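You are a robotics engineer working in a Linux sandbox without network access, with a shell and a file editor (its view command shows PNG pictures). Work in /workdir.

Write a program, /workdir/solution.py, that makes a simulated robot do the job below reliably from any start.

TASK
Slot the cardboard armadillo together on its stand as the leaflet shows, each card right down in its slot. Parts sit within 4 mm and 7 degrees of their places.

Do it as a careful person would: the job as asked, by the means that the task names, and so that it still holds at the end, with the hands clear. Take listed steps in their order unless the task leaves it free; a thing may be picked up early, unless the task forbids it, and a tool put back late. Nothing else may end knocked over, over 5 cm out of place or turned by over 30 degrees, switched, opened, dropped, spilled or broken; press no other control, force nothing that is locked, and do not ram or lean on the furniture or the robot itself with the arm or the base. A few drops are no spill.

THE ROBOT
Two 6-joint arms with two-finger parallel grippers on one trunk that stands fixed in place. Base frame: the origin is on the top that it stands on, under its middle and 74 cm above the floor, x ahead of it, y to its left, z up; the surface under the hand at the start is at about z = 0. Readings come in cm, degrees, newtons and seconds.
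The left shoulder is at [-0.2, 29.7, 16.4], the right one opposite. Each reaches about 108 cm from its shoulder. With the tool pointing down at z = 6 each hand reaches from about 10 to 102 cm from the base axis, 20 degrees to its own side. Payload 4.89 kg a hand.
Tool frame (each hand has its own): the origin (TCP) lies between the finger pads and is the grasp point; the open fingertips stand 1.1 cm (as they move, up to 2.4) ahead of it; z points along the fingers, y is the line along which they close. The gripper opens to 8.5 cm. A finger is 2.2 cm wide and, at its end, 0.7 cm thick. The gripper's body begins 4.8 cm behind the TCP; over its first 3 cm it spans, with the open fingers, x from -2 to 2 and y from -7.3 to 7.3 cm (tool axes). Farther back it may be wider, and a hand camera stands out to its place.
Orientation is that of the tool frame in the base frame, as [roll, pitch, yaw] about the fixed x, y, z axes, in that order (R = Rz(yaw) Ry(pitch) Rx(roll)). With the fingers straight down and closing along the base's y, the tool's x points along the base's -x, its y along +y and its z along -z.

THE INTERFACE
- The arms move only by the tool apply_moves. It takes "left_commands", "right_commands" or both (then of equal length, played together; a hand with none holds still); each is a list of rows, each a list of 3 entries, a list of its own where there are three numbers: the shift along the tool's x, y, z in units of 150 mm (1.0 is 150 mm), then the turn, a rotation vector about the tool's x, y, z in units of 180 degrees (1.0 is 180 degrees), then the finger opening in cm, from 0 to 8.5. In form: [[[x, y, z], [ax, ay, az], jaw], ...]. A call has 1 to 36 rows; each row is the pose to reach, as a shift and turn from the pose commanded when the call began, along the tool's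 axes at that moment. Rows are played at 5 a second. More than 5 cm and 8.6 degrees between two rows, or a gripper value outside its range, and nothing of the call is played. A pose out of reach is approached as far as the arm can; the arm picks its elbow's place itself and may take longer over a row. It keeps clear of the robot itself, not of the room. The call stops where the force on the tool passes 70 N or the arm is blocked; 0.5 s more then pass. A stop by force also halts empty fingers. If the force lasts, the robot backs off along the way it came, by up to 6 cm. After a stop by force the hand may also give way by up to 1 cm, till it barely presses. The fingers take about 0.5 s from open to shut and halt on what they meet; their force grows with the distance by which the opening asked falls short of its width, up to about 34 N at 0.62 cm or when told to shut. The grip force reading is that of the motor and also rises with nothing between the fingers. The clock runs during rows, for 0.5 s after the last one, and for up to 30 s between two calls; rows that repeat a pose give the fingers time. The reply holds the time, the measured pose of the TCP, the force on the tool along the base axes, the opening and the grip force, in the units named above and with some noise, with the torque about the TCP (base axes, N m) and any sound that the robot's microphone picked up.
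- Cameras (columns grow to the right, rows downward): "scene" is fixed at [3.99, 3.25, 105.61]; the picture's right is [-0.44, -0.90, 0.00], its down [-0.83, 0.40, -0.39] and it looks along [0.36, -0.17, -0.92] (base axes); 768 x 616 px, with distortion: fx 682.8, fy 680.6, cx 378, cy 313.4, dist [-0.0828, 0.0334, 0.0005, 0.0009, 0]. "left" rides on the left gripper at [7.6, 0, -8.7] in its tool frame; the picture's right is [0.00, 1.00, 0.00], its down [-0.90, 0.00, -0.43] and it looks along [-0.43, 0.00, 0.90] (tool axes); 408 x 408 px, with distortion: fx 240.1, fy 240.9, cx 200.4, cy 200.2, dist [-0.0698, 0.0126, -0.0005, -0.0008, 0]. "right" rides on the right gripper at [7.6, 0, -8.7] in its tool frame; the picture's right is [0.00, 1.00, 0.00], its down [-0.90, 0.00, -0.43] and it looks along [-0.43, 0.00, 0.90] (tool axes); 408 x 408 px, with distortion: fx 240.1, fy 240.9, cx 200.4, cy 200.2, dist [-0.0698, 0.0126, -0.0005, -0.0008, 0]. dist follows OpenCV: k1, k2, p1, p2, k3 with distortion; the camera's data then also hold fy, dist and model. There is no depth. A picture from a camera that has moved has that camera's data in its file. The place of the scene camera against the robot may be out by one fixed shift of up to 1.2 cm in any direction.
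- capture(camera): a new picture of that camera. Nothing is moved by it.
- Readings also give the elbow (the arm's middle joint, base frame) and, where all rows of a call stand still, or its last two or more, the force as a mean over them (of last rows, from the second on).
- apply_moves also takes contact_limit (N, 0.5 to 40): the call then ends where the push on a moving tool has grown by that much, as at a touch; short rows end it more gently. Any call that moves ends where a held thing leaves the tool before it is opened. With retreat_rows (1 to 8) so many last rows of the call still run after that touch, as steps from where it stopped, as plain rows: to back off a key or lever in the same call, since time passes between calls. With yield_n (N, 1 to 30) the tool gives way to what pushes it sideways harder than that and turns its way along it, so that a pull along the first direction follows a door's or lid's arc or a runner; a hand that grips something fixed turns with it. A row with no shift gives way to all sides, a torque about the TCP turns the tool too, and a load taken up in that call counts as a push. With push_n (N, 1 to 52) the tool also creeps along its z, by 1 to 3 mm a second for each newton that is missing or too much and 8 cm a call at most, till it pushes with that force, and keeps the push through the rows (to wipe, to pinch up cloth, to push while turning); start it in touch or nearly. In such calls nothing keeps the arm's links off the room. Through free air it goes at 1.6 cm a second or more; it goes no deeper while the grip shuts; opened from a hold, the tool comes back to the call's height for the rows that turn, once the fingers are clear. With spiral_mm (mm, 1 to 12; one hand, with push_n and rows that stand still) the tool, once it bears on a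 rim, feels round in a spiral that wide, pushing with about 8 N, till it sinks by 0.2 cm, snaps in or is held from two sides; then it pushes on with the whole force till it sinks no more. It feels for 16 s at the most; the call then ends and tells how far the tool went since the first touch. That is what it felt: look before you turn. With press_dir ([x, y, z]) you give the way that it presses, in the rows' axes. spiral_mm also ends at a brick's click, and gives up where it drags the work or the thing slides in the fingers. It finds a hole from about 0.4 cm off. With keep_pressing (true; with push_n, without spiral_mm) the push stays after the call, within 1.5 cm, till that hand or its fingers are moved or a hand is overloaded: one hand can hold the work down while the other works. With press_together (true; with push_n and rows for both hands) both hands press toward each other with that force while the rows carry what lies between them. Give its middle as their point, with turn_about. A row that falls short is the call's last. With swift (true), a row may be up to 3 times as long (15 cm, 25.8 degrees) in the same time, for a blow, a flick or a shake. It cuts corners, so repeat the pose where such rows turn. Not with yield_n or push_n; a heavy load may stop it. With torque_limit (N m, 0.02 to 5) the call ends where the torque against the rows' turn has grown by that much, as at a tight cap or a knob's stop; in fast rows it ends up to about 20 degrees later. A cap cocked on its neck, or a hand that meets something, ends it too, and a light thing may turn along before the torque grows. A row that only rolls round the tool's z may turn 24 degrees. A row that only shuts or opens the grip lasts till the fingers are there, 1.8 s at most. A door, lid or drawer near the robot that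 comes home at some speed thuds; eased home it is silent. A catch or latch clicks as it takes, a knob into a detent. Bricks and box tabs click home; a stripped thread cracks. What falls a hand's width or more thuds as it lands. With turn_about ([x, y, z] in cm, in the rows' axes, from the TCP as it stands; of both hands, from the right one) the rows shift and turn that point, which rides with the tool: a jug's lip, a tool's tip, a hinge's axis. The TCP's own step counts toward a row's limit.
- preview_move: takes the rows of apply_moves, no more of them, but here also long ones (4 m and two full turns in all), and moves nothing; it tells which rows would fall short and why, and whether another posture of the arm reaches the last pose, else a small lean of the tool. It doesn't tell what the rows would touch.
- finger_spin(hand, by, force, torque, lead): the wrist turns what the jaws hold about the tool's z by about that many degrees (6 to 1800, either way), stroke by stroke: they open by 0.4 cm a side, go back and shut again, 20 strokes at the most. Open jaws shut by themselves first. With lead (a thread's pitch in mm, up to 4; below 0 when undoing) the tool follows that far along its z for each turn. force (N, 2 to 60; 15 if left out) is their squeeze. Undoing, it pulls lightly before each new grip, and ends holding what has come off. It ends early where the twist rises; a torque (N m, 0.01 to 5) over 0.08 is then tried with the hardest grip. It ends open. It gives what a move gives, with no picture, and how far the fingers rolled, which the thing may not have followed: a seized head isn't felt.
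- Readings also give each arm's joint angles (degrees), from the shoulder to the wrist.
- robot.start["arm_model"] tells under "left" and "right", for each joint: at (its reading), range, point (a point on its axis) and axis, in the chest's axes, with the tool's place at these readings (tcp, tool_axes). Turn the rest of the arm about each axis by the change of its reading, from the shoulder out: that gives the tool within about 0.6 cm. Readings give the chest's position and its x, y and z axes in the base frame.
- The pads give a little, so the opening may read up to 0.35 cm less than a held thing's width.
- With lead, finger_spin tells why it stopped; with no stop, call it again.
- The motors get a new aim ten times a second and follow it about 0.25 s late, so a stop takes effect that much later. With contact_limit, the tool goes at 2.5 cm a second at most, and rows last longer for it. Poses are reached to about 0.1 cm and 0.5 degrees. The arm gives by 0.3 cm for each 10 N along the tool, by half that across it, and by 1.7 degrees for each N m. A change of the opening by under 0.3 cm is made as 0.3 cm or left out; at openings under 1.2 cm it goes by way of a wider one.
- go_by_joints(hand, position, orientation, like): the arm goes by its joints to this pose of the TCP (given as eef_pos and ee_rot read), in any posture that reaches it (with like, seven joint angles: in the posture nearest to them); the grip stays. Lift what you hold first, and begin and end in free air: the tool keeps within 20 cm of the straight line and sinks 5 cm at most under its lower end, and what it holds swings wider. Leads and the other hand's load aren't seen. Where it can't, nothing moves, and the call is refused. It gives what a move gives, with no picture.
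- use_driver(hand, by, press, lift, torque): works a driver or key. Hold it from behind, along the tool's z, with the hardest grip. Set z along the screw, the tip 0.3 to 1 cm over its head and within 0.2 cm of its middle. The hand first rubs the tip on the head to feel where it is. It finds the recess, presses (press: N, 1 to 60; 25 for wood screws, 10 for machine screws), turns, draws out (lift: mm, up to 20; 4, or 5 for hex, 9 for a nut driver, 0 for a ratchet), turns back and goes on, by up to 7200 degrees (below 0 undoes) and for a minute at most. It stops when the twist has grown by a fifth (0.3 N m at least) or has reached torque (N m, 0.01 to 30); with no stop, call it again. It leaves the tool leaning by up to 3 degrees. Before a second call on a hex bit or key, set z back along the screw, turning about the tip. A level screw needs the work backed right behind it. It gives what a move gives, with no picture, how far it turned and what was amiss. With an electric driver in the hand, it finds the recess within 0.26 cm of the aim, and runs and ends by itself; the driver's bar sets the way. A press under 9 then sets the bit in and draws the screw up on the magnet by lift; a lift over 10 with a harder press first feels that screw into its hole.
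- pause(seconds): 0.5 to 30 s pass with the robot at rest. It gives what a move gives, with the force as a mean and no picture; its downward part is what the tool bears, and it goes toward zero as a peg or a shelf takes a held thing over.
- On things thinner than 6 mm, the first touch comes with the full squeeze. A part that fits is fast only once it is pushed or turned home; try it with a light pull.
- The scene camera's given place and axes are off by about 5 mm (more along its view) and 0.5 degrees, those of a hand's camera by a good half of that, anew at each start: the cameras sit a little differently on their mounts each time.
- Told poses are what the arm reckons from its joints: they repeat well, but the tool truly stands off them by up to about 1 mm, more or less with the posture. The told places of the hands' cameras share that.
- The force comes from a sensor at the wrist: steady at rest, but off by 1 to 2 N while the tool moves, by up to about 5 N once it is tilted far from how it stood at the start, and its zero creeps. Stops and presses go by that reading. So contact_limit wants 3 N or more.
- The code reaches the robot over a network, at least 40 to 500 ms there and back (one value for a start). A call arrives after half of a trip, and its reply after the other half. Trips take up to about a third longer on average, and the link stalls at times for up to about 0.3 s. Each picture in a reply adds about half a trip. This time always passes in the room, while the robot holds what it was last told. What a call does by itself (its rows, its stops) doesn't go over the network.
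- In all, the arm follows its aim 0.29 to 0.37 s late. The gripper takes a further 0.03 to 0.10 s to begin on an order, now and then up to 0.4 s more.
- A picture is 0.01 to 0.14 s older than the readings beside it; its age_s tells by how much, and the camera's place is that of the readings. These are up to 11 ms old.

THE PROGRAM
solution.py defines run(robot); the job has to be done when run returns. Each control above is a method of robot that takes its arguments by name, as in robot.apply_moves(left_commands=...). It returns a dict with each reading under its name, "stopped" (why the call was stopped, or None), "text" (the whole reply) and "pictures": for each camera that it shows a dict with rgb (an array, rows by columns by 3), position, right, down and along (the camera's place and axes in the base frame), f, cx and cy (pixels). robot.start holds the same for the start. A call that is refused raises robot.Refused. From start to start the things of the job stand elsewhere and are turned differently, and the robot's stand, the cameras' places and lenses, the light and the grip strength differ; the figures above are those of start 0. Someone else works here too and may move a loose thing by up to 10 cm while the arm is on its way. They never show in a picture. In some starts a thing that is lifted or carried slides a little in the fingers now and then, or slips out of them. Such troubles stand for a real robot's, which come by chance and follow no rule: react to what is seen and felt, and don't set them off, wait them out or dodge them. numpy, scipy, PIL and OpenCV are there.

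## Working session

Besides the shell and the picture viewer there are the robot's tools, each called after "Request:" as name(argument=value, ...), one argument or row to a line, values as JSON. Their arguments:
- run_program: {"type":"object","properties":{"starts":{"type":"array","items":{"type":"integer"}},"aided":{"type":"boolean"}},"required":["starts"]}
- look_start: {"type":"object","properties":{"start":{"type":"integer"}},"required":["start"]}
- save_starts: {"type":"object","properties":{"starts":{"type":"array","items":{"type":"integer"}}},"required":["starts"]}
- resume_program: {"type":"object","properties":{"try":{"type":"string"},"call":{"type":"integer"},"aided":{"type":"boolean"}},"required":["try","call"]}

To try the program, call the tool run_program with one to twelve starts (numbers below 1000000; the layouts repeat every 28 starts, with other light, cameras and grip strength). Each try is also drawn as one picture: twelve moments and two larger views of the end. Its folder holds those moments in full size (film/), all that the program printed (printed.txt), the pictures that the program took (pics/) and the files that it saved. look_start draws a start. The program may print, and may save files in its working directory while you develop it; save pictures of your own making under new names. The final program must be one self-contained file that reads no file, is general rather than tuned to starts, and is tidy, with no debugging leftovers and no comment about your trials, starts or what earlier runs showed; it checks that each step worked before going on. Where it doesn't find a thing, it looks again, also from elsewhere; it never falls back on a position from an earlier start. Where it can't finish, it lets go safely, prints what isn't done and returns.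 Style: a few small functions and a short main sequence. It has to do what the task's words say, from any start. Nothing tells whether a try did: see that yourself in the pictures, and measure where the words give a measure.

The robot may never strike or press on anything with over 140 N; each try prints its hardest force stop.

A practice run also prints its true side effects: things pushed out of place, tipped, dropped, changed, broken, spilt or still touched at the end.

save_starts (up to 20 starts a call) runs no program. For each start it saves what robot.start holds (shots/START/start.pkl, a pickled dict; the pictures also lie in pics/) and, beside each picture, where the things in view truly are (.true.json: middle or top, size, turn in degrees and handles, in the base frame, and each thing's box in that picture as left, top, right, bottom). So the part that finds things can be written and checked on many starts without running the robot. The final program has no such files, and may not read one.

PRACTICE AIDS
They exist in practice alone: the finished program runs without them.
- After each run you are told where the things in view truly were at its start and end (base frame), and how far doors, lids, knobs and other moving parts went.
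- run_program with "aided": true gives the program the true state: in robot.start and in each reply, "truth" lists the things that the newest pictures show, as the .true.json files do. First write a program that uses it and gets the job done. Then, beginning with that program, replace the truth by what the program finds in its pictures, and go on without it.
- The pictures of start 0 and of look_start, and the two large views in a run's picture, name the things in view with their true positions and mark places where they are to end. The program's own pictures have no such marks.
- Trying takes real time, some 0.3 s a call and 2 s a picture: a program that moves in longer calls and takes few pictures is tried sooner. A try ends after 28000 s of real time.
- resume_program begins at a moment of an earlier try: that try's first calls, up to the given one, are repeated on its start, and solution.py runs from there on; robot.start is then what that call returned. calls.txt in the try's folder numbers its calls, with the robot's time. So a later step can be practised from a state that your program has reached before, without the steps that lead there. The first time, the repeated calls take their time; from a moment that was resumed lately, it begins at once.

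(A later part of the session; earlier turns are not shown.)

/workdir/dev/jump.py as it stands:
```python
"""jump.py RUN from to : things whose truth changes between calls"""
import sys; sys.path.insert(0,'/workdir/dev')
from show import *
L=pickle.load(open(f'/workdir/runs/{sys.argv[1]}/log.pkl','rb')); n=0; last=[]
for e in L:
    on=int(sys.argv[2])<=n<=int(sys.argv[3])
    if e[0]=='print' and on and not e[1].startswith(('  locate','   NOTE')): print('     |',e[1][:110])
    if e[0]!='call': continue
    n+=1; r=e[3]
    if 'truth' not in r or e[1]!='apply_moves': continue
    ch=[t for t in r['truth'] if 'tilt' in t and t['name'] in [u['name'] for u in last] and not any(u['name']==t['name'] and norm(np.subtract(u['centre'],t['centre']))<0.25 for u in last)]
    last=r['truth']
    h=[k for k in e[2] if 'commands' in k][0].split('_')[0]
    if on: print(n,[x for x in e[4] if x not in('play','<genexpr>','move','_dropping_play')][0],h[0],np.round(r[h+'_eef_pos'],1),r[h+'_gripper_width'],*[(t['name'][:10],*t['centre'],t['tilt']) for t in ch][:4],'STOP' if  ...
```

```bash
cd /workdir; python3 dev/drep.py 022 | cut -c1-420; python3 dev/jump.py 022_start6 78 96 | cut -c1-200; tail -8 runs/022_start9/out.txt | cut -c1-160
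```

```text
== 022_start6
 FLCl @47 D:find F0.69(46,-11,0.5 t4) F0.82(46,-11,0.4 t0) p656:4rEH t-0.15 P5.8/5.8 <lean@89  something, up to 55 N> <reach@89> <lean@90  something, up to 52 N> <lean@91  something, up to 35 N> <lean@92  something, up to 31 N> <lean@93  something, up to 33 N> <lean@94  something, up to 32 N> <anded pose is now the measured one> <lean@95 something, up to 165 N>
== 022_start9
 FLCl @47 ok
 SLCl @71 D:pick F0.84(50,24,1.0 t2) F0.82(50,24,0.9 t0) p878:4rEH t-0.26 P5.8/5.79 <reach@107> <    return self._answer()
           ~~~~~~~~~~~~^^
Refused: row 1 steps farther than a row can; nothing moved
>
== 022_start10
 FLCl @47 ok
 SLCl @71 ok
 BCl @95 ok
 LSBr @119 D:pick <reach@130> <reach@132> <reach@134> F0.41(32,-42,5.5 t80) <reach@138> <reach@140> <reach@142> F0.83(32,-43,3.9 t89) <reach@146> <reach@148> <reach@150> F0.76(32,-43,4.0 t89) p356:2rR ok
 FLGBr @178 <lean@189  something, up to 11 N> D:find <lean@190  something, up to 10 N> <lean@191  something, up to 59 N> <anded pose is now the measured one>
== 022_start14
 FLCl @47 D:insp F0.81(39,18,3.9 t90) p246:0lR ok
 SLCl @91 ok
 BCl @115 ok
 LSBr @139 D:pick F0.87(31,-31,4.9 t90) p364:0rR <reach@158> <reach@159> <the fingers could not get round it> F0.88(31,-31,4.9 t90) p364:0rR ok
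 FLGBr @195 H0.92,0.54,0.07,-0.1 ok
 SLGBr @219 ok
 FSSBl @244 D:pick H0.93,0.14,-1.6,-0.0 <bad bite> <  lay [20. -7.] 10.1> F0.99(18,-7,0.4 t1) p1104:5rEH t-0.11 P7.74/7.8 <lean@281  something, up to 74 N> <reach@281> <lean@282  something, up to 74 N> <lean@283  something, up to 83 N> <the fingers could not get round it> <lean@284 n something, up to 8 N> <lean@285 n something, up to 7 N> <reach@285> <  lay [20. -7.] 10.1> F0.95(19,-7,0.4 t0) p1072:4rEH t-0.11 P7.74/
== 022_start21
 FLCl @47 ok
 SLCl @71 ok
 BCl @95 D:find F0.46(27,-7,9.4 t90) F0.33(27,-11,10.4 t89) F0.25(22,-12,15.5 t48) F0.30(27,-7,9.7 t87) F0.19(29,-13,10.8 t45) F0.22(27,45,6.0 t73) <reach@161> <reach@163> <reach@165> F0.39(24,-55,11.7 t72) F0.24(29,39,8.9 t57) <reach@183> F0.23(30,-57,11.9 t88) <reach@186> <reach@190> <reach@192> F0.27(26,59,1.1 t4) <reach@194> F0.29(31,55,1.0 t5) F0.58(27,-9,9.8 t90) p504:0lR H0.59,0.25,-0.16,-2.5 ok
 LSBr @238 D:pick <reach@253> F0.81(27,-38,4.1 t51) p122:4rR <lean@261  something, up to 28 N> <lean@262  something, up to 21 N> <reach@267> <reach@269> F0.62(44,-52,3.3 t90) <reach@277> F0.86(44,-52,3.4 t90) p408:0rR ok
 FLGBr @305 D:insp F0.84(37,-30,3.7 t69) p140:76rF <  lay [38.  4.] 8.5> F0.96(33,4,1.7 t18) p122:26lEH t-0.48 P4.89/4.88 <reach@354> <    return self._answer()
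           ~~~~~~~~~~~~^^
Refused: row 1 steps farther than a row can; nothing moved
>
== 022_start24
 FLCl @47 H0.86,0.11,-2.28,0.0 <bad bite> <  lay [18.  4.] 9.0> F0.93(18,5,0.5 t3) p1144:5rEH t-0.03 F0.94(19,5,0.5 t3) p1144:5rEH t-0.07 F0.94(20,5,0.5 t3) p1144:5rEH t-0.04 F0.95(21,5,0.5 t3) p1144:5rEH t-0.09 P5.8/5.79 <lean@141  something, up to 80 N> <anded pose is now the measured one> <  lay [18.  4.] 9.0> F0.91(17,4,0.5 t4) p1144:3rEH t-0.24 P5.8/5.79 <lean@168  something, up to 11 N> <reach@168> <lean@169 n 
     |   plans 656:4rEH
80 approach r [ 46.8 -10.7  10.1] 6.71 
81 pinch r [ 46.9 -10.7   3.2] 6.71 
82 pinch r [ 46.9 -10.7   1.7] 6.71 STOP
     |   touch -0.15
83 pinch r [ 46.9 -10.7   1.9] 6.71 
84 grip r [ 46.9 -10.7   1.9] 6.41 
85 grip r [ 46.9 -10.7   1.9] 5.99 
86 grip r [ 46.9 -10.7   2. ] 5.8 
     |   pinched 5.8 5.8 16.9
87 draw_out r [ 46.9 -10.7   5.8] 5.8 ('leg card', 46.1, -10.6, 4.1, 90) 
88 draw_out r [ 46.9 -10.8  22. ] 5.8 ('leg card', 46.1, -10.7, 20.3, 90) 
89 hand_over r [33.2  1.8 23.5] 5.8 ('leg card', 38.6, 20.0, 4.1, 3) ('leg card', 32.7, 0.8, 25.0, 32) ('armadillo ', 62.0, -2.3, 13.3, 0) 
90 approach l [35.1  5.7 33.6] 1.93 ('leg card', 38.2, 20.0, 4.0, 0) 
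91 take l [33.3  2.  26.7] 1.93 
92 grip l [33.3  1.9 26.7] 0.52 
93 grip r [33.1  1.9 23.4] 7.33 
94 hand_over r [33.1  1.9 23.4] 7.33 STOP
     |    STOP stopped in row 1 (right hand): the arm was blocked (hand on something outside); the commanded pose is 
     | first leg card: stopped in row 1 (right hand): the arm was blocked (hand on something outside); the commanded 
95 go_home l [35.4 17.3 28.9] 1.21 ('leg card', 34.4, 20.1, 4.0, 1) ('leg card', 35.9, 16.4, 26.2, 26) ('ear card', 23.3, 20.1, 3.9, 0) ('black tail', 23.3, 14.7, 2.9, 1) STOP
     |    STOP stopped in row 7 (right hand): the force on the tool passed its limit at 162 N (the readings are from 
     | not done: it slipped out of the fingers
    r = f(**k); fr = _sys._getframe(1); st = []
           ~~~~~~~~~~~~^^
Refused: row 1 steps farther than a row can; nothing moved
```

```bash
cd /workdir; ls; ls dev; wc -l dev/main.py
```

```text
dev
pics
runs
shots
solution.py
start0
view
arm.py
avg.py
base.py
drep.py
drop.py
fall.py
hook.py
jump.py
main.py
main_v1.py
main_v2.py
mask.py
mk.sh
mkd.sh
mont.py
rep.py
see.py
show.py
slides.py
t_band.py
t_cal.py
t_cal2.py
t_cmd.py
t_col.py
t_edge.py
t_fall.py
t_leg.py
t_park.py
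t_pinch.py
t_st2.py
t_stand.py
track.py
vis.py
858 dev/main.py
```

```bash
cd /workdir; sed -n 1,420p dev/main.py
```

```text
"""Slots the cardboard armadillo together. Lengths are in cm, angles in degrees, poses are 4x4 matrices."""
import copy
from collections import namedtuple
from itertools import product

import cv2
import numpy as np
from numpy.linalg import inv, norm
from scipy.optimize import least_squares
from scipy.spatial import KDTree
from scipy.spatial.transform import Rotation as Rot


class Failed(Exception):
    """The job cannot go on."""


class Setback(Exception):
    """This go went wrong, but another one may work."""


# ---------------------------------------------------------------- geometry

def frame(at=(0, 0, 0), turn=(0, 0, 0)):
    pose = np.eye(4)
    pose[:3, :3] = Rot.from_rotvec(np.array(turn, float), degrees=True).as_matrix()
    pose[:3, 3] = at
    return pose


def place(pose, points):
    return points @ pose[:3, :3].T + pose[:3, 3]


def moved(pose, dofs, amounts):
    full = np.zeros(6)
    full[list(dofs)] = amounts
    return pose @ frame(full[:3], full[3:])


def apart(a, b):
    return norm(a[:3, 3] - b[:3, 3])


def raised(pose, by):
    return frame((0, 0, by)) @ pose


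def at_height(pose, z):
    return raised(pose, z - pose[2, 3])


def upright(at, yaw=0.0, lean=0.0, roll=0.0):
    """Tool pose pointing down; its camera looks toward yaw, and the fingers tip that way by lean."""
    return frame(at, (0, 0, yaw)) @ frame(turn=(roll, 0, 0)) @ frame(turn=(0, 180 - lean, 0))


def heading(pose, centre=0.0):
    return (np.degrees(np.arctan2(-pose[0, 1], pose[1, 1])) - centre + 180) % 360 - 180 + centre


HALF_TURN = frame(turn=(0, 0, 180))
FLAT, IN_PLANE = (0, 1, 5), (0, 2, 4)


# ---------------------------------------------------------------- the kit

class Shape:
    """A flat outline with a thickness, kept as points with outward normals."""

    def __init__(self, colour, corners, axes, thickness, step, holes=()):
        self.colour = colour
        plane = np.eye(3)[list(axes)]
        self.half = np.cross(*plane) * thickness / 2
        points, normals, rims = [], [], []
        for k, ring in enumerate(map(np.array, (corners, *holes))):
            for a, b in zip(ring, np.roll(ring, -1, 0)):
                n = round(norm(b - a) / step)
                points += [(a + (i + 0.5) / n * (b - a)) @ plane for i in range(n)]
                normals += [np.array([b[1] - a[1], a[0] - b[0]]) @ plane / norm(b - a)] * n
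                rims += [k > 0] * n
        self.points, self.normals, self.rims = map(np.array, (points, normals, rims))
        self.middle = self.points.mean(0)

    def part(self, keep):
        part = copy.copy(self)
        part.points, part.normals, part.rims = self.points[keep], self.normals[keep], self.rims[keep]
        return part

    def skin(self, pose):
        """Points all over both faces."""
        spokes = self.points[::2] - self.middle
        face = np.vstack([self.middle + spokes * t for t in np.linspace(0, 1, int(abs(spokes).max() / 0.7))])
        return place(pose, np.vstack([face + self.half, face - self.half]))

    def walls(self, pose, eye):
        """At which points the side wall shows from eye."""
        return (((place(inv(pose), eye) - self.points) * self.normals).sum(1) > 0) & ~self.rims

    def outline(self, pose, eye):
        """The silhouette as seen from eye: of each edge the near or the far rim."""
        near = self.half * np.sign(place(inv(pose), eye) @ self.half)
        return self.points + near * np.where(self.walls(pose, eye), -1, 1)[:, None]


def box(w, h, x=0.0, y=0.0):
    return [(x - w / 2, y - h / 2), (x + w / 2, y - h / 2), (x + w / 2, y + h / 2), (x - w / 2, y + h / 2)]


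def mirrored(colour, right):
    return Shape(colour, right + [(-u, z) for u, z in right[::-1]], (0, 2), 0.5, 0.25)


def slotted(colour, slot, flank):
    return mirrored(colour, [(0.3, slot), (0.3, 0)] + flank)


def dome(colour, width, height, slot):
    arc = [(width / 2 * np.cos(a), 1.2 + (height - 1.2) * np.sin(a)) for a in np.radians(np.arange(0, 90, 11))]
    return slotted(colour, slot, [(width / 2 - 0.28, 0)] + arc)


def notch(s, right, floor, left):
    return [(s + 0.45, right), (s + 0.3, right - 0.4), (s + 0.3, floor), (s - 0.3, floor), (s - 0.3, left - 0.4), (s - 0.45, left)]


STAND = Shape('wood', box(19, 11), (0, 1), 2.4, 0.5, [box(0.6, 6, x)[::-1] for x in (-3.9, 3.9)])
BASES = {'stand': STAND, 'body board': Shape('ground', box(31, 18), (0, 1), 0.6, 1.0),
         'band board': Shape('ground', box(28, 20), (0, 1), 0.6, 1.0)}
TABLE = Shape('ground', box(30, 30), (0, 1), 0, 0.5)
LEAFLET = Shape('any', box(60, 30, -4, 15), (1, 2), 0, 0.7)
HOLDER = Shape('wood', box(3.3, 2.2), (0, 1), 1.3, 0.5)
LEG = mirrored('brown', [(0.05, 2.9), (0.8, 2.55), (1.2, 1.8), (1.2, 0), (2.9, 0), (2.9, 3.9), (2.4, 6), (1.6, 6.8), (0.3, 6.8), (0.3, 5)])
BODY = Shape('brown', [(-14.9, 0.1), (-11, 0.7), (-8.4, 0), (-4.2, 0), (-4.2, 1.4), (-3.6, 1.4), (-3.6, 0), (3.6, 0), (3.6, 1.4), (4.2, 1.4),
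              (4.2, 0), (8.8, 0), (11.1, 1.1), (14.4, 0.75), (14.8, 1.15), (12.6, 2.97), *notch(10.4, 4.05, 2.7, 4.2), (9.5, 4.3),
              *notch(7.8, 5.25, 3.7, 5.7), (6.3, 6.2), *notch(5.2, 6.4, 4.8, 6.7), *notch(2.6, 7.05, 5.4, 7.2), *notch(0, 7.35, 5.6, 7.35),
              *notch(-2.6, 7.2, 5.4, 7.05), *notch(-5.2, 6.7, 4.8, 6.4), (-6.3, 6.2), *notch(-7.8, 5.7, 3.7, 5.25), (-8.5, 5.0),
              (-9.4, 3.7), *notch(-10.4, 3.55, 2.1, 3.25), (-13.3, 1.9)], (0, 2), 0.5, 0.25)
LARGE_SILVER, LARGE_GOLD = dome('silver', 10.4, 8.7, 5.2), dome('gold', 9.2, 8.3, 4.8)
SMALL_SILVER, SMALL_GOLD = dome('silver', 7.8, 7.5, 4.0), dome('gold', 6.2, 6.2, 2.7)
TAIL = slotted('black', 1.45, [(1.1, 0), (1.85, 0.9), (2.2, 2.1), (1.9, 3.4), (1.1, 4.2), (0.1, 4.6)])
EARS = slotted('brown', 1.45, [(1.5, 0), (1.95, 1.35), (1.75, 3.2), (2.4, 4.75), (2.2, 6.55), (1.1, 5.35), (0.1, 4.5)])
GRIPPER = np.array([(x * (1.1 if z > -1.8 else 2), y * (2.4 if z > -1.8 else 4.4), z)
                    for x in np.linspace(-1, 1, 5) for y in np.linspace(-1, 1, 7) for z in np.arange(2.4, -10, -0.7)])
PADS = Shape('black', box(2.2, 3.6, 0, 0.6), (0, 2), 1.9, 0.15)
PADS = PADS.part(PADS.points[:, 2] > -1.1)
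TIP = 2.4

# holder: its place on the board; bite: where the fingertips sit on it; s, z: its foot's place along and over the stand;
# lead: how far over that place it first meets the work
Card = namedtuple('Card', 'name shape board holder bite s z lead')

# tool: its pose in the card's frame; ready: whether the card can go into its slot from there
Grip = namedtuple('Grip', 'cost width tool ready')


def steps(head_left):
    """The cards in the leaflet's order; s counts toward the head."""
    left = 1 if head_left else -1
    return [Card('first leg card', LEG, 'body board', (6, -5.5), (0, 3.2), 3.9, 1.0, 1.4),
            Card('second leg card', LEG, 'body board', (6, 0), (0, 3.2), -3.9, 1.0, 1.4),
            Card('body card', BODY, 'body board', (0, 6), (0, 3.2), 0, 4.6, 3.2),
            Card('large silver band', LARGE_SILVER, 'band board', (-7, -2.4), (2.0, 4.4), 0, 5.0, 7.0),
            Card('first large gold band', LARGE_GOLD, 'band board', (7, -2.4), (2.0, 4.7), 2.6, 5.2, 6.7),
            Card('second large gold band', LARGE_GOLD, 'band board', (-7, -7.2), (2.0, 4.7), -2.6, 5.2, 6.7),
            Card('first small silver band', SMALL_SILVER, 'band board', (-7, 7.2), (1.9, 4.2), 5.2 * left, 5.4, 5.9),
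            Card('second small silver band', SMALL_SILVER, 'band board', (-7, 2.4), (1.9, 4.2), -5.2 * left, 5.4, 5.9),
            Card('first small gold band', SMALL_GOLD, 'band board', (7, 7.2), (1.8, 3.3), 7.8 * left, 5.6, 4.7),
            Card('second small gold band', SMALL_GOLD, 'band board', (7, 2.4), (1.8, 3.3), -7.8 * left, 5.6, 4.7),
            Card('tail ring', TAIL, 'body board', (-6, -5.5), (1.7, 2.4), -10.4, 5.25, 2.9),
            Card('ear card', EARS, 'body board', (-6, 0), (1.7, 2.4), 10.4, 5.85, 3.0)]


def tip_ahead(opening):
    """How far the fingertips stand ahead of the TCP."""
    return np.sqrt(5.715 ** 2 - (opening / 2 - 0.58) ** 2) - 3.285


def room(points, tool, opening):
    """How far the points stay from the fingers, knuckles and camera of a hand that comes along its z to the pose tool."""
    x, y, z = place(inv(tool), points).T
    back, out = tip_ahead(opening) - z, abs(y) - opening / 2
    parts = [(abs(x) - 1.1, -out, out - 0.7, -back), (abs(x) - 1.1, -out, out - 1.35, 0.65 - back),
             (abs(x) - 2, out - 3.1, 4.2 - back), (abs(x - 3) - 7.5, abs(y) - 4.5, 8.3 - back)]
    return min(np.max(part, 0).min() for part in parts)


def bite(card, lean=0):
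    """The tool's pose in the frame of a card that it holds ready for its slot."""
    return upright((card.bite[0], 0, card.bite[1]), 0, lean) @ frame((0, 0, -TIP))


def sits_well(card, held):
    """Whether the fingers still have enough of the card, and stand clear of its slot."""
    u, _, z = place(inv(held), np.array([0, 0, TIP]))
    near = norm(np.subtract((abs(u), z), card.bite)) < 0.45 * (card.shape.points[:, 2].max() - card.bite[1])
    return near and held[2, 2] < -0.72 and (card.bite[0] == 0 or abs(u) > 1.45)


def face_grips(card):
    """Ways to take a loose card by its faces."""
    for side in (np.eye(4), HALF_TURN):
        yield from (Grip(abs(lean) / 5, 0.5, side @ bite(card, lean), True) for lean in range(-30, 31, 10))
        for angle, x in product(range(0, 360, 15), np.arange(-6, 6.1, 0.75)):
            axes = side @ frame(card.shape.middle, (0, angle, 0)) @ frame((x, 0, 0))
            points = place(inv(axes), card.shape.points)
            strip = points[abs(points[:, 0]) < 0.4, 2]
            if len(strip) and np.ptp(strip) > 3:
                yield Grip(40 + abs(x), 0.5, axes @ frame((0, 0, strip.min() + 1.8 - TIP)), False)


def edge_grips(card):
    """Ways to take a lying card by its edges; the more askew the edges are to the pads, the worse."""
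    for side, angle in product((np.eye(4), HALF_TURN), range(0, 360, 5)):
        axes = frame(turn=(0, angle, 0)) @ side @ frame(turn=(90, 0, 0))
        points, normals = card.shape.points @ axes[:3, :3], card.shape.normals @ axes[:3, :3]
        for x in np.arange(points[:, 0].min() + 1, points[:, 0].max() - 1, 0.25):
            strip = abs(points[:, 0] - x) < 1.1
            ends = [strip & (y > y[strip].max() - 0.05) for y in (-points[:, 1], points[:, 1])]
            a, b = (points[end].mean(0) for end in ends)
            faces = -normals[ends[0]].mean(0), normals[ends[1]].mean(0)
            askew = max(np.degrees(np.arccos(min(1, face @ (b - a) / norm(face) / norm(b - a)))) for face in faces)
            width = b[1] - a[1]
            if askew < 28 and 3 < width < 7.9:
                tool = axes @ frame((x, (a[1] + b[1]) / 2, 0.22 - tip_ahead(width)))
                yield Grip(askew + abs(x - points[:, 0].mean()), width, tool, False)


# ---------------------------------------------------------------- seeing

class View:
    """A picture with its camera, and masks of the colours that matter."""

    def __init__(self, pic, fix):
        self.pic = pic
        axes = Rot.from_matrix(np.column_stack([pic['right'], pic['down'], pic['along']]))
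        self.told = frame(pic['position'], axes.as_rotvec(degrees=True))
        self.pose = self.told @ fix
        self.rgb = cv2.GaussianBlur(pic['rgb'].astype(np.float32), (0, 0), 0.7)
        tint = np.log((self.rgb[..., ::2] + 12) / (self.rgb[..., 1:2] + 12))
        green = (tint[..., 0] < -0.15) & (tint[..., 1] < 0.08)
        tint -= np.median(tint[green], 0) if green.mean() > 0.02 else (-0.39, -0.09)
        red, blue = tint[..., 0], tint[..., 1]
        self.mat = np.float32(norm(tint, axis=2) < 0.16)
        self.blue = np.float32(norm(tint - (0.15, 0.36), axis=2) < 0.16)
        self.warm = np.float32(red > 0.27)
        self.ground = np.maximum(self.mat, self.blue)
        dark, gold = self.rgb.mean(2) < 0.45 * np.median(self.rgb), blue < 0.3 - 1.05 * red
        self.colours = {'gold': gold, 'brown': (red > 0.61) & ~gold, 'silver': (blue > 0.1) & ~dark, 'black': (red < 0.48) & dark}

    def project(self, points, camera=None):
        q = place(inv(self.pose if camera is None else camera), points)
        x, y = np.moveaxis(np.clip(q[..., :2] / np.maximum(q[..., 2:], 1e-3), -1.5, 1.5), -1, 0)
        k1, k2, p1, p2, k3 = self.pic['dist']
        r = x * x + y * y
        g = 1 + r * (k1 + r * (k2 + r * k3))
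        return np.stack([self.pic['f'] * (x * g + 2 * p1 * x * y + p2 * (r + 2 * x * x)) + self.pic['cx'],
                         self.pic['fy'] * (y * g + 2 * p2 * x * y + p1 * (r + 2 * y * y)) + self.pic['cy']], -1)

    def strays(self, colour, things):
        """Masks of what may be a card of this colour, being neither ground nor one of the things, and of all else."""
        known = self.ground > 0
        for shape, pose in things:
            pixels = self.project(shape.skin(pose)).round().astype(np.int32)
            pixels = pixels[(abs(pixels - 204) < 270).all(1)]
            if shape.colour != 'ground' and len(pixels):
                area = cv2.fillConvexPoly(np.zeros(known.shape, np.uint8), cv2.convexHull(pixels), 1) > 0
                known |= area if shape.colour in (colour, 'any') else area & ~self.colours[colour]
        known = cv2.dilate(np.float32(known), None)
        return 1 - known, known


def sample(image, pixels):
    return cv2.remap(image, pixels.astype(np.float32), None, cv2.INTER_LINEAR,
                     borderMode=cv2.BORDER_CONSTANT, borderValue=(np.nan,) * 4)


def search(masked, shape, pose, dofs, span, step, swing, tick):
    """The pose on a grid that best has, for each (view, mask, mask), the first inside the outline and the second outside."""
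    shifts = np.arange(-round(span / step), round(span / step) + 1) * step
    grid = np.zeros((len(shifts) ** 2, 3))
    grid[:, dofs[:2]] = np.dstack(np.meshgrid(shifts, shifts)).reshape(-1, 2)
    grid = grid[np.argsort(norm(grid, axis=1))]
    every, best = max(1, len(shape.points) // 70), (-1, pose)
    for angle in sorted(np.arange(-round(swing / tick), round(swing / tick) + 1) * tick, key=abs):
        turn, score = frame(shape.middle, np.eye(3)[dofs[2] - 3] * angle) @ frame(-shape.middle), 0
        for view, *masks in masked:
            points = shape.outline(pose @ turn, view.pose[:3, 3])
            inner, outer = (sample(mask, view.project(place(pose, place(turn, (points + shape.normals * d)[::every]) + grid[:, None])))
                            for mask, d in zip(masks, (-step, step)))
            score += np.nan_to_num(inner * outer).mean(1) / len(masked)
        if score.max() > best[0]:
            best = score.max(), pose @ frame(grid[score.argmax()]) @ turn
    return best


def match(view, shape, pose, reach):
    """Outline points, the strongest edge within reach pixels of each, its direction and its weight."""
    if shape is STAND:
        shape = shape.part(~shape.walls(pose, view.pose[:3, 3]))
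    points = shape.outline(pose, view.pose[:3, 3])
    pixels = view.project(place(pose, points))
    ahead, out = (view.project(place(pose, points + d * 0.01)) - pixels for d in (np.cross(shape.normals, shape.half), shape.normals))
    normals = ahead[:, ::-1] * (1, -1) / (norm(ahead, axis=1)[:, None] + 1e-12)
    normals *= np.sign((normals * out).sum(1))[:, None]
    offsets = np.arange(-reach - 1, reach + 1.1, 0.5)
    profile = sample(view.rgb, pixels[:, None] + offsets[:, None] * normals[:, None])
    slope = np.nan_to_num(norm(profile[:, 2:] - profile[:, :-2], axis=2))
    before, here, after = slope[:, :-2], slope[:, 1:-1], slope[:, 2:]
    peaks = here * ((here >= before) & (here > after)) / (1 + (offsets[2:-2] / reach) ** 2)
    i = np.flatnonzero(peaks.max(1) > 4)
    k = peaks.argmax(1)[i]
    offset = offsets[2:-2][k] + 0.25 * (after[i, k] - before[i, k]) / (2 * here[i, k] - before[i, k] - after[i, k])
    return points[i], pixels[i] + offset[:, None] * normals[i], normals[i], np.minimum(here[i, k] / 20, 1)


def misses(view, found, pose, camera=None):
    points, pixels, normals, _ = found
    return ((pixels - view.project(place(pose, points), camera)) * normals).sum(1)


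def refine(views, shape, pose, dofs, reaches=(5, 3, 2), stiff=0.3):
    """Fits the outline to the pictures' edges; gives the pose and the share of the outline that is matched."""
    for reach in reaches:
        pairs = [(view, match(view, shape, pose, reach)) for view in views]
        fit = least_squares(lambda x: np.concatenate([misses(v, f, moved(pose, dofs, x)) * f[3] for v, f in pairs] + [x * stiff]),
                            np.zeros(len(dofs)), loss='cauchy', f_scale=reach / 5)
        pose = moved(pose, dofs, fit.x)
    return pose, np.mean([(np.abs(misses(v, f, pose)) < 1).sum() for v, f in pairs]) / len(shape.points)


def locate(view, shape, guess, span, swing):
    """Pose of the stand or a board, or None."""
    masked = [(view, view.warm, view.ground) if shape is STAND else (view, view.blue, view.mat)]
    _, pose = search(masked, shape, guess, FLAT, span, 1.0, swing, 6)
    score, pose = search(masked, shape, pose, FLAT, 1.5, 0.3, 6, 1.5)
    pose, share = refine([view], shape, pose, FLAT)
    d = inv(guess) @ pose
    print('  locate %d score %.2f share %.2f' % (len(shape.points), score, share), d[:2, 3].round(2), round(heading(d), 2))
    return pose if score > 0.25 and share > 0.25 else None


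def locate_card(view, shape, guess):
    """Pose of a card that is held up against the mat and may have slid in its plane, or None."""
    masked = [(view, 1 - view.ground, view.ground)]
    guesses = guess, search(masked, shape, guess, IN_PLANE, 4, 0.4, 90, 5)[1]
    guesses = [search(masked, shape, pose, IN_PLANE, 0.6, 0.15, 6, 1.5)[1] for pose in guesses]
    pose, share = max((refine([view], shape, pose, IN_PLANE, (4, 2)) for pose in guesses), key=lambda fit: fit[1])
    d = inv(guess) @ pose
    print('  held share %.2f' % share, d[[0, 2], 3].round(2), round(np.degrees(np.arctan2(d[0, 2], d[2, 2])), 1))
    return pose if share > 0.5 else None


def locate_leaflet(view):
    """Pose of the leaflet, which leans back from where the mat goes out of sight."""
    floor = np.array([[(x, y, 0) for y in range(-10, 3)] for x in np.arange(40, 64, 0.25)])
    bare = np.nan_to_num(sample(view.mat, view.project(floor))).mean(1) > 0.4
    return frame((floor[bare, 0, 0].max(initial=40), 0, 0), (0, 28, 0))


def overlap(masked, shape, at, turns, margin):
    """For many poses of the shape's middle at once, how well the first masks lie inside its outline and the second outside."""
    every, score = len(shape.points) // 40, 0
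    rings = [(shape.points - shape.middle + shape.normals * d)[::every] @ turns.swapaxes(1, 2) + at[:, None] for d in (-margin, margin)]
    for view, *masks in masked:
        inner, outer = (sample(mask, view.project(ring)) for mask, ring in zip(masks, rings))
        score += np.nan_to_num(inner * outer).mean(1) / len(masked)
    return score * (rings[0][..., 2].min(1) > -margin)


def locate_fallen(views, shape, spot, things, rest):
    """Pose of a card that has come to rest anyhow near spot, or None: random poses are bettered step by step."""
    masked, rng = [(view, *view.strays(shape.colour, things)) for view in views], np.random.default_rng(0)
    at = rng.uniform((spot[0] - 18, spot[1] - 18, 0), (spot[0] + 18, spot[1] + 18, 17), (30000, 8, 3))
    solid = np.mean([np.nan_to_num(sample(cv2.blur(stray, (5, 5)), view.project(at))) for view, stray, _ in masked], 0)
    at = rng.choice(at.reshape(-1, 3), 30000, p=(solid.ravel() ** 4 + 1e-9) / (solid ** 4 + 1e-9).sum(dtype=float))
    turns = Rot.random(len(at), rng).as_matrix()
    for count, margin in ((1500, 1.0), (400, 0.7), (150, 0.5), (80, 0.35)):
        score = overlap(masked, shape, at, turns, margin)
        at, turns, score = (values[np.argsort(-score)[:count]] for values in (at, turns, score))
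        for _ in range(25):
            wobble = rng.normal(0, margin * rng.random((count, 1)), (count, 6))
            tried = at + wobble[:, :3], turns @ Rot.from_rotvec(wobble[:, 3:] / np.ptp(shape.points, axis=0)[[2, 0, 0]] * 3).as_matrix()
            new = overlap(masked, shape, *tried, margin)
            at[new > score], turns[new > score], score = tried[0][new > score], tried[1][new > score], np.maximum(new, score)
    fits, guesses = [], [search(masked, shape, rest, IN_PLANE, 1.5, 0.3, 20, 5)[1]]
    for k in np.argsort(-score):
        pose = frame(at[k], Rot.from_matrix(turns[k]).as_rotvec(degrees=True)) @ frame(-shape.middle)
        guesses += [pose] * all(apart(pose, guess) > 1 for guess in guesses)
    for pose in guesses[:12]:
        pose = refine(views, shape, pose, range(6), (5, 3))[0]
        pose, share = refine(views, shape, search(masked, shape, pose, IN_PLANE, 0.6, 0.3, 180, 6)[1], range(6), (3, 2))
        fits.append((overlap(masked, shape, place(pose, shape.middle[None]), pose[None, :3, :3], 0.4)[0], share, pose))
    score, share, pose = max(fits, key=lambda fit: fit[0] + fit[1])
    print('  fallen share %.2f' % share, place(pose, shape.middle).round(2), 'tilt %.0f' % np.degrees(np.arccos(abs(pose[2, 1]))), 'score %.2f' % score)
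    return pose if score > 0.2 and share > 0.5 else None


def calibrate(views, stand):
    """The camera's true place on its hand, from several views of the stand; None if they disagree."""
    poses = [search([(view, view.warm, view.ground)], STAND, stand, FLAT, 2, 0.3, 3, 1.5)[1] for view in views]
    poses = [refine([view], STAND, pose, FLAT)[0] for view, pose in zip(views, poses)]
    x = np.zeros(10)
    for scale in (1.5, 0.6, 0.35, 0.35):
        found = [match(view, STAND, pose, 3) for view, pose in zip(views, poses)]

        def residuals(x):
            fix, pose = frame(x[:3], x[3:6]), moved(stand, FLAT, x[6:9])
            return np.concatenate([(misses(v, f, pose, v.told @ fix) - x[9]) * f[3] for v, f in zip(views, found)] + [x[:6] * 0.5])

        x = least_squares(residuals, x, loss='cauchy', f_scale=scale).x
        poses = [moved(stand, FLAT, x[6:9])] * len(views)
        for view in views:
            view.pose = view.told @ frame(x[:3], x[3:6])
    shares = [(np.abs(misses(v, f, poses[0])) < 1).sum() / len(STAND.points) for v, f in zip(views, found)]
    print('cal', x.round(2), np.round(shares, 2))
    return frame(x[:3], x[3:6]) if min(shares) > 0.35 else None


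# ---------------------------------------------------------------- moving
```

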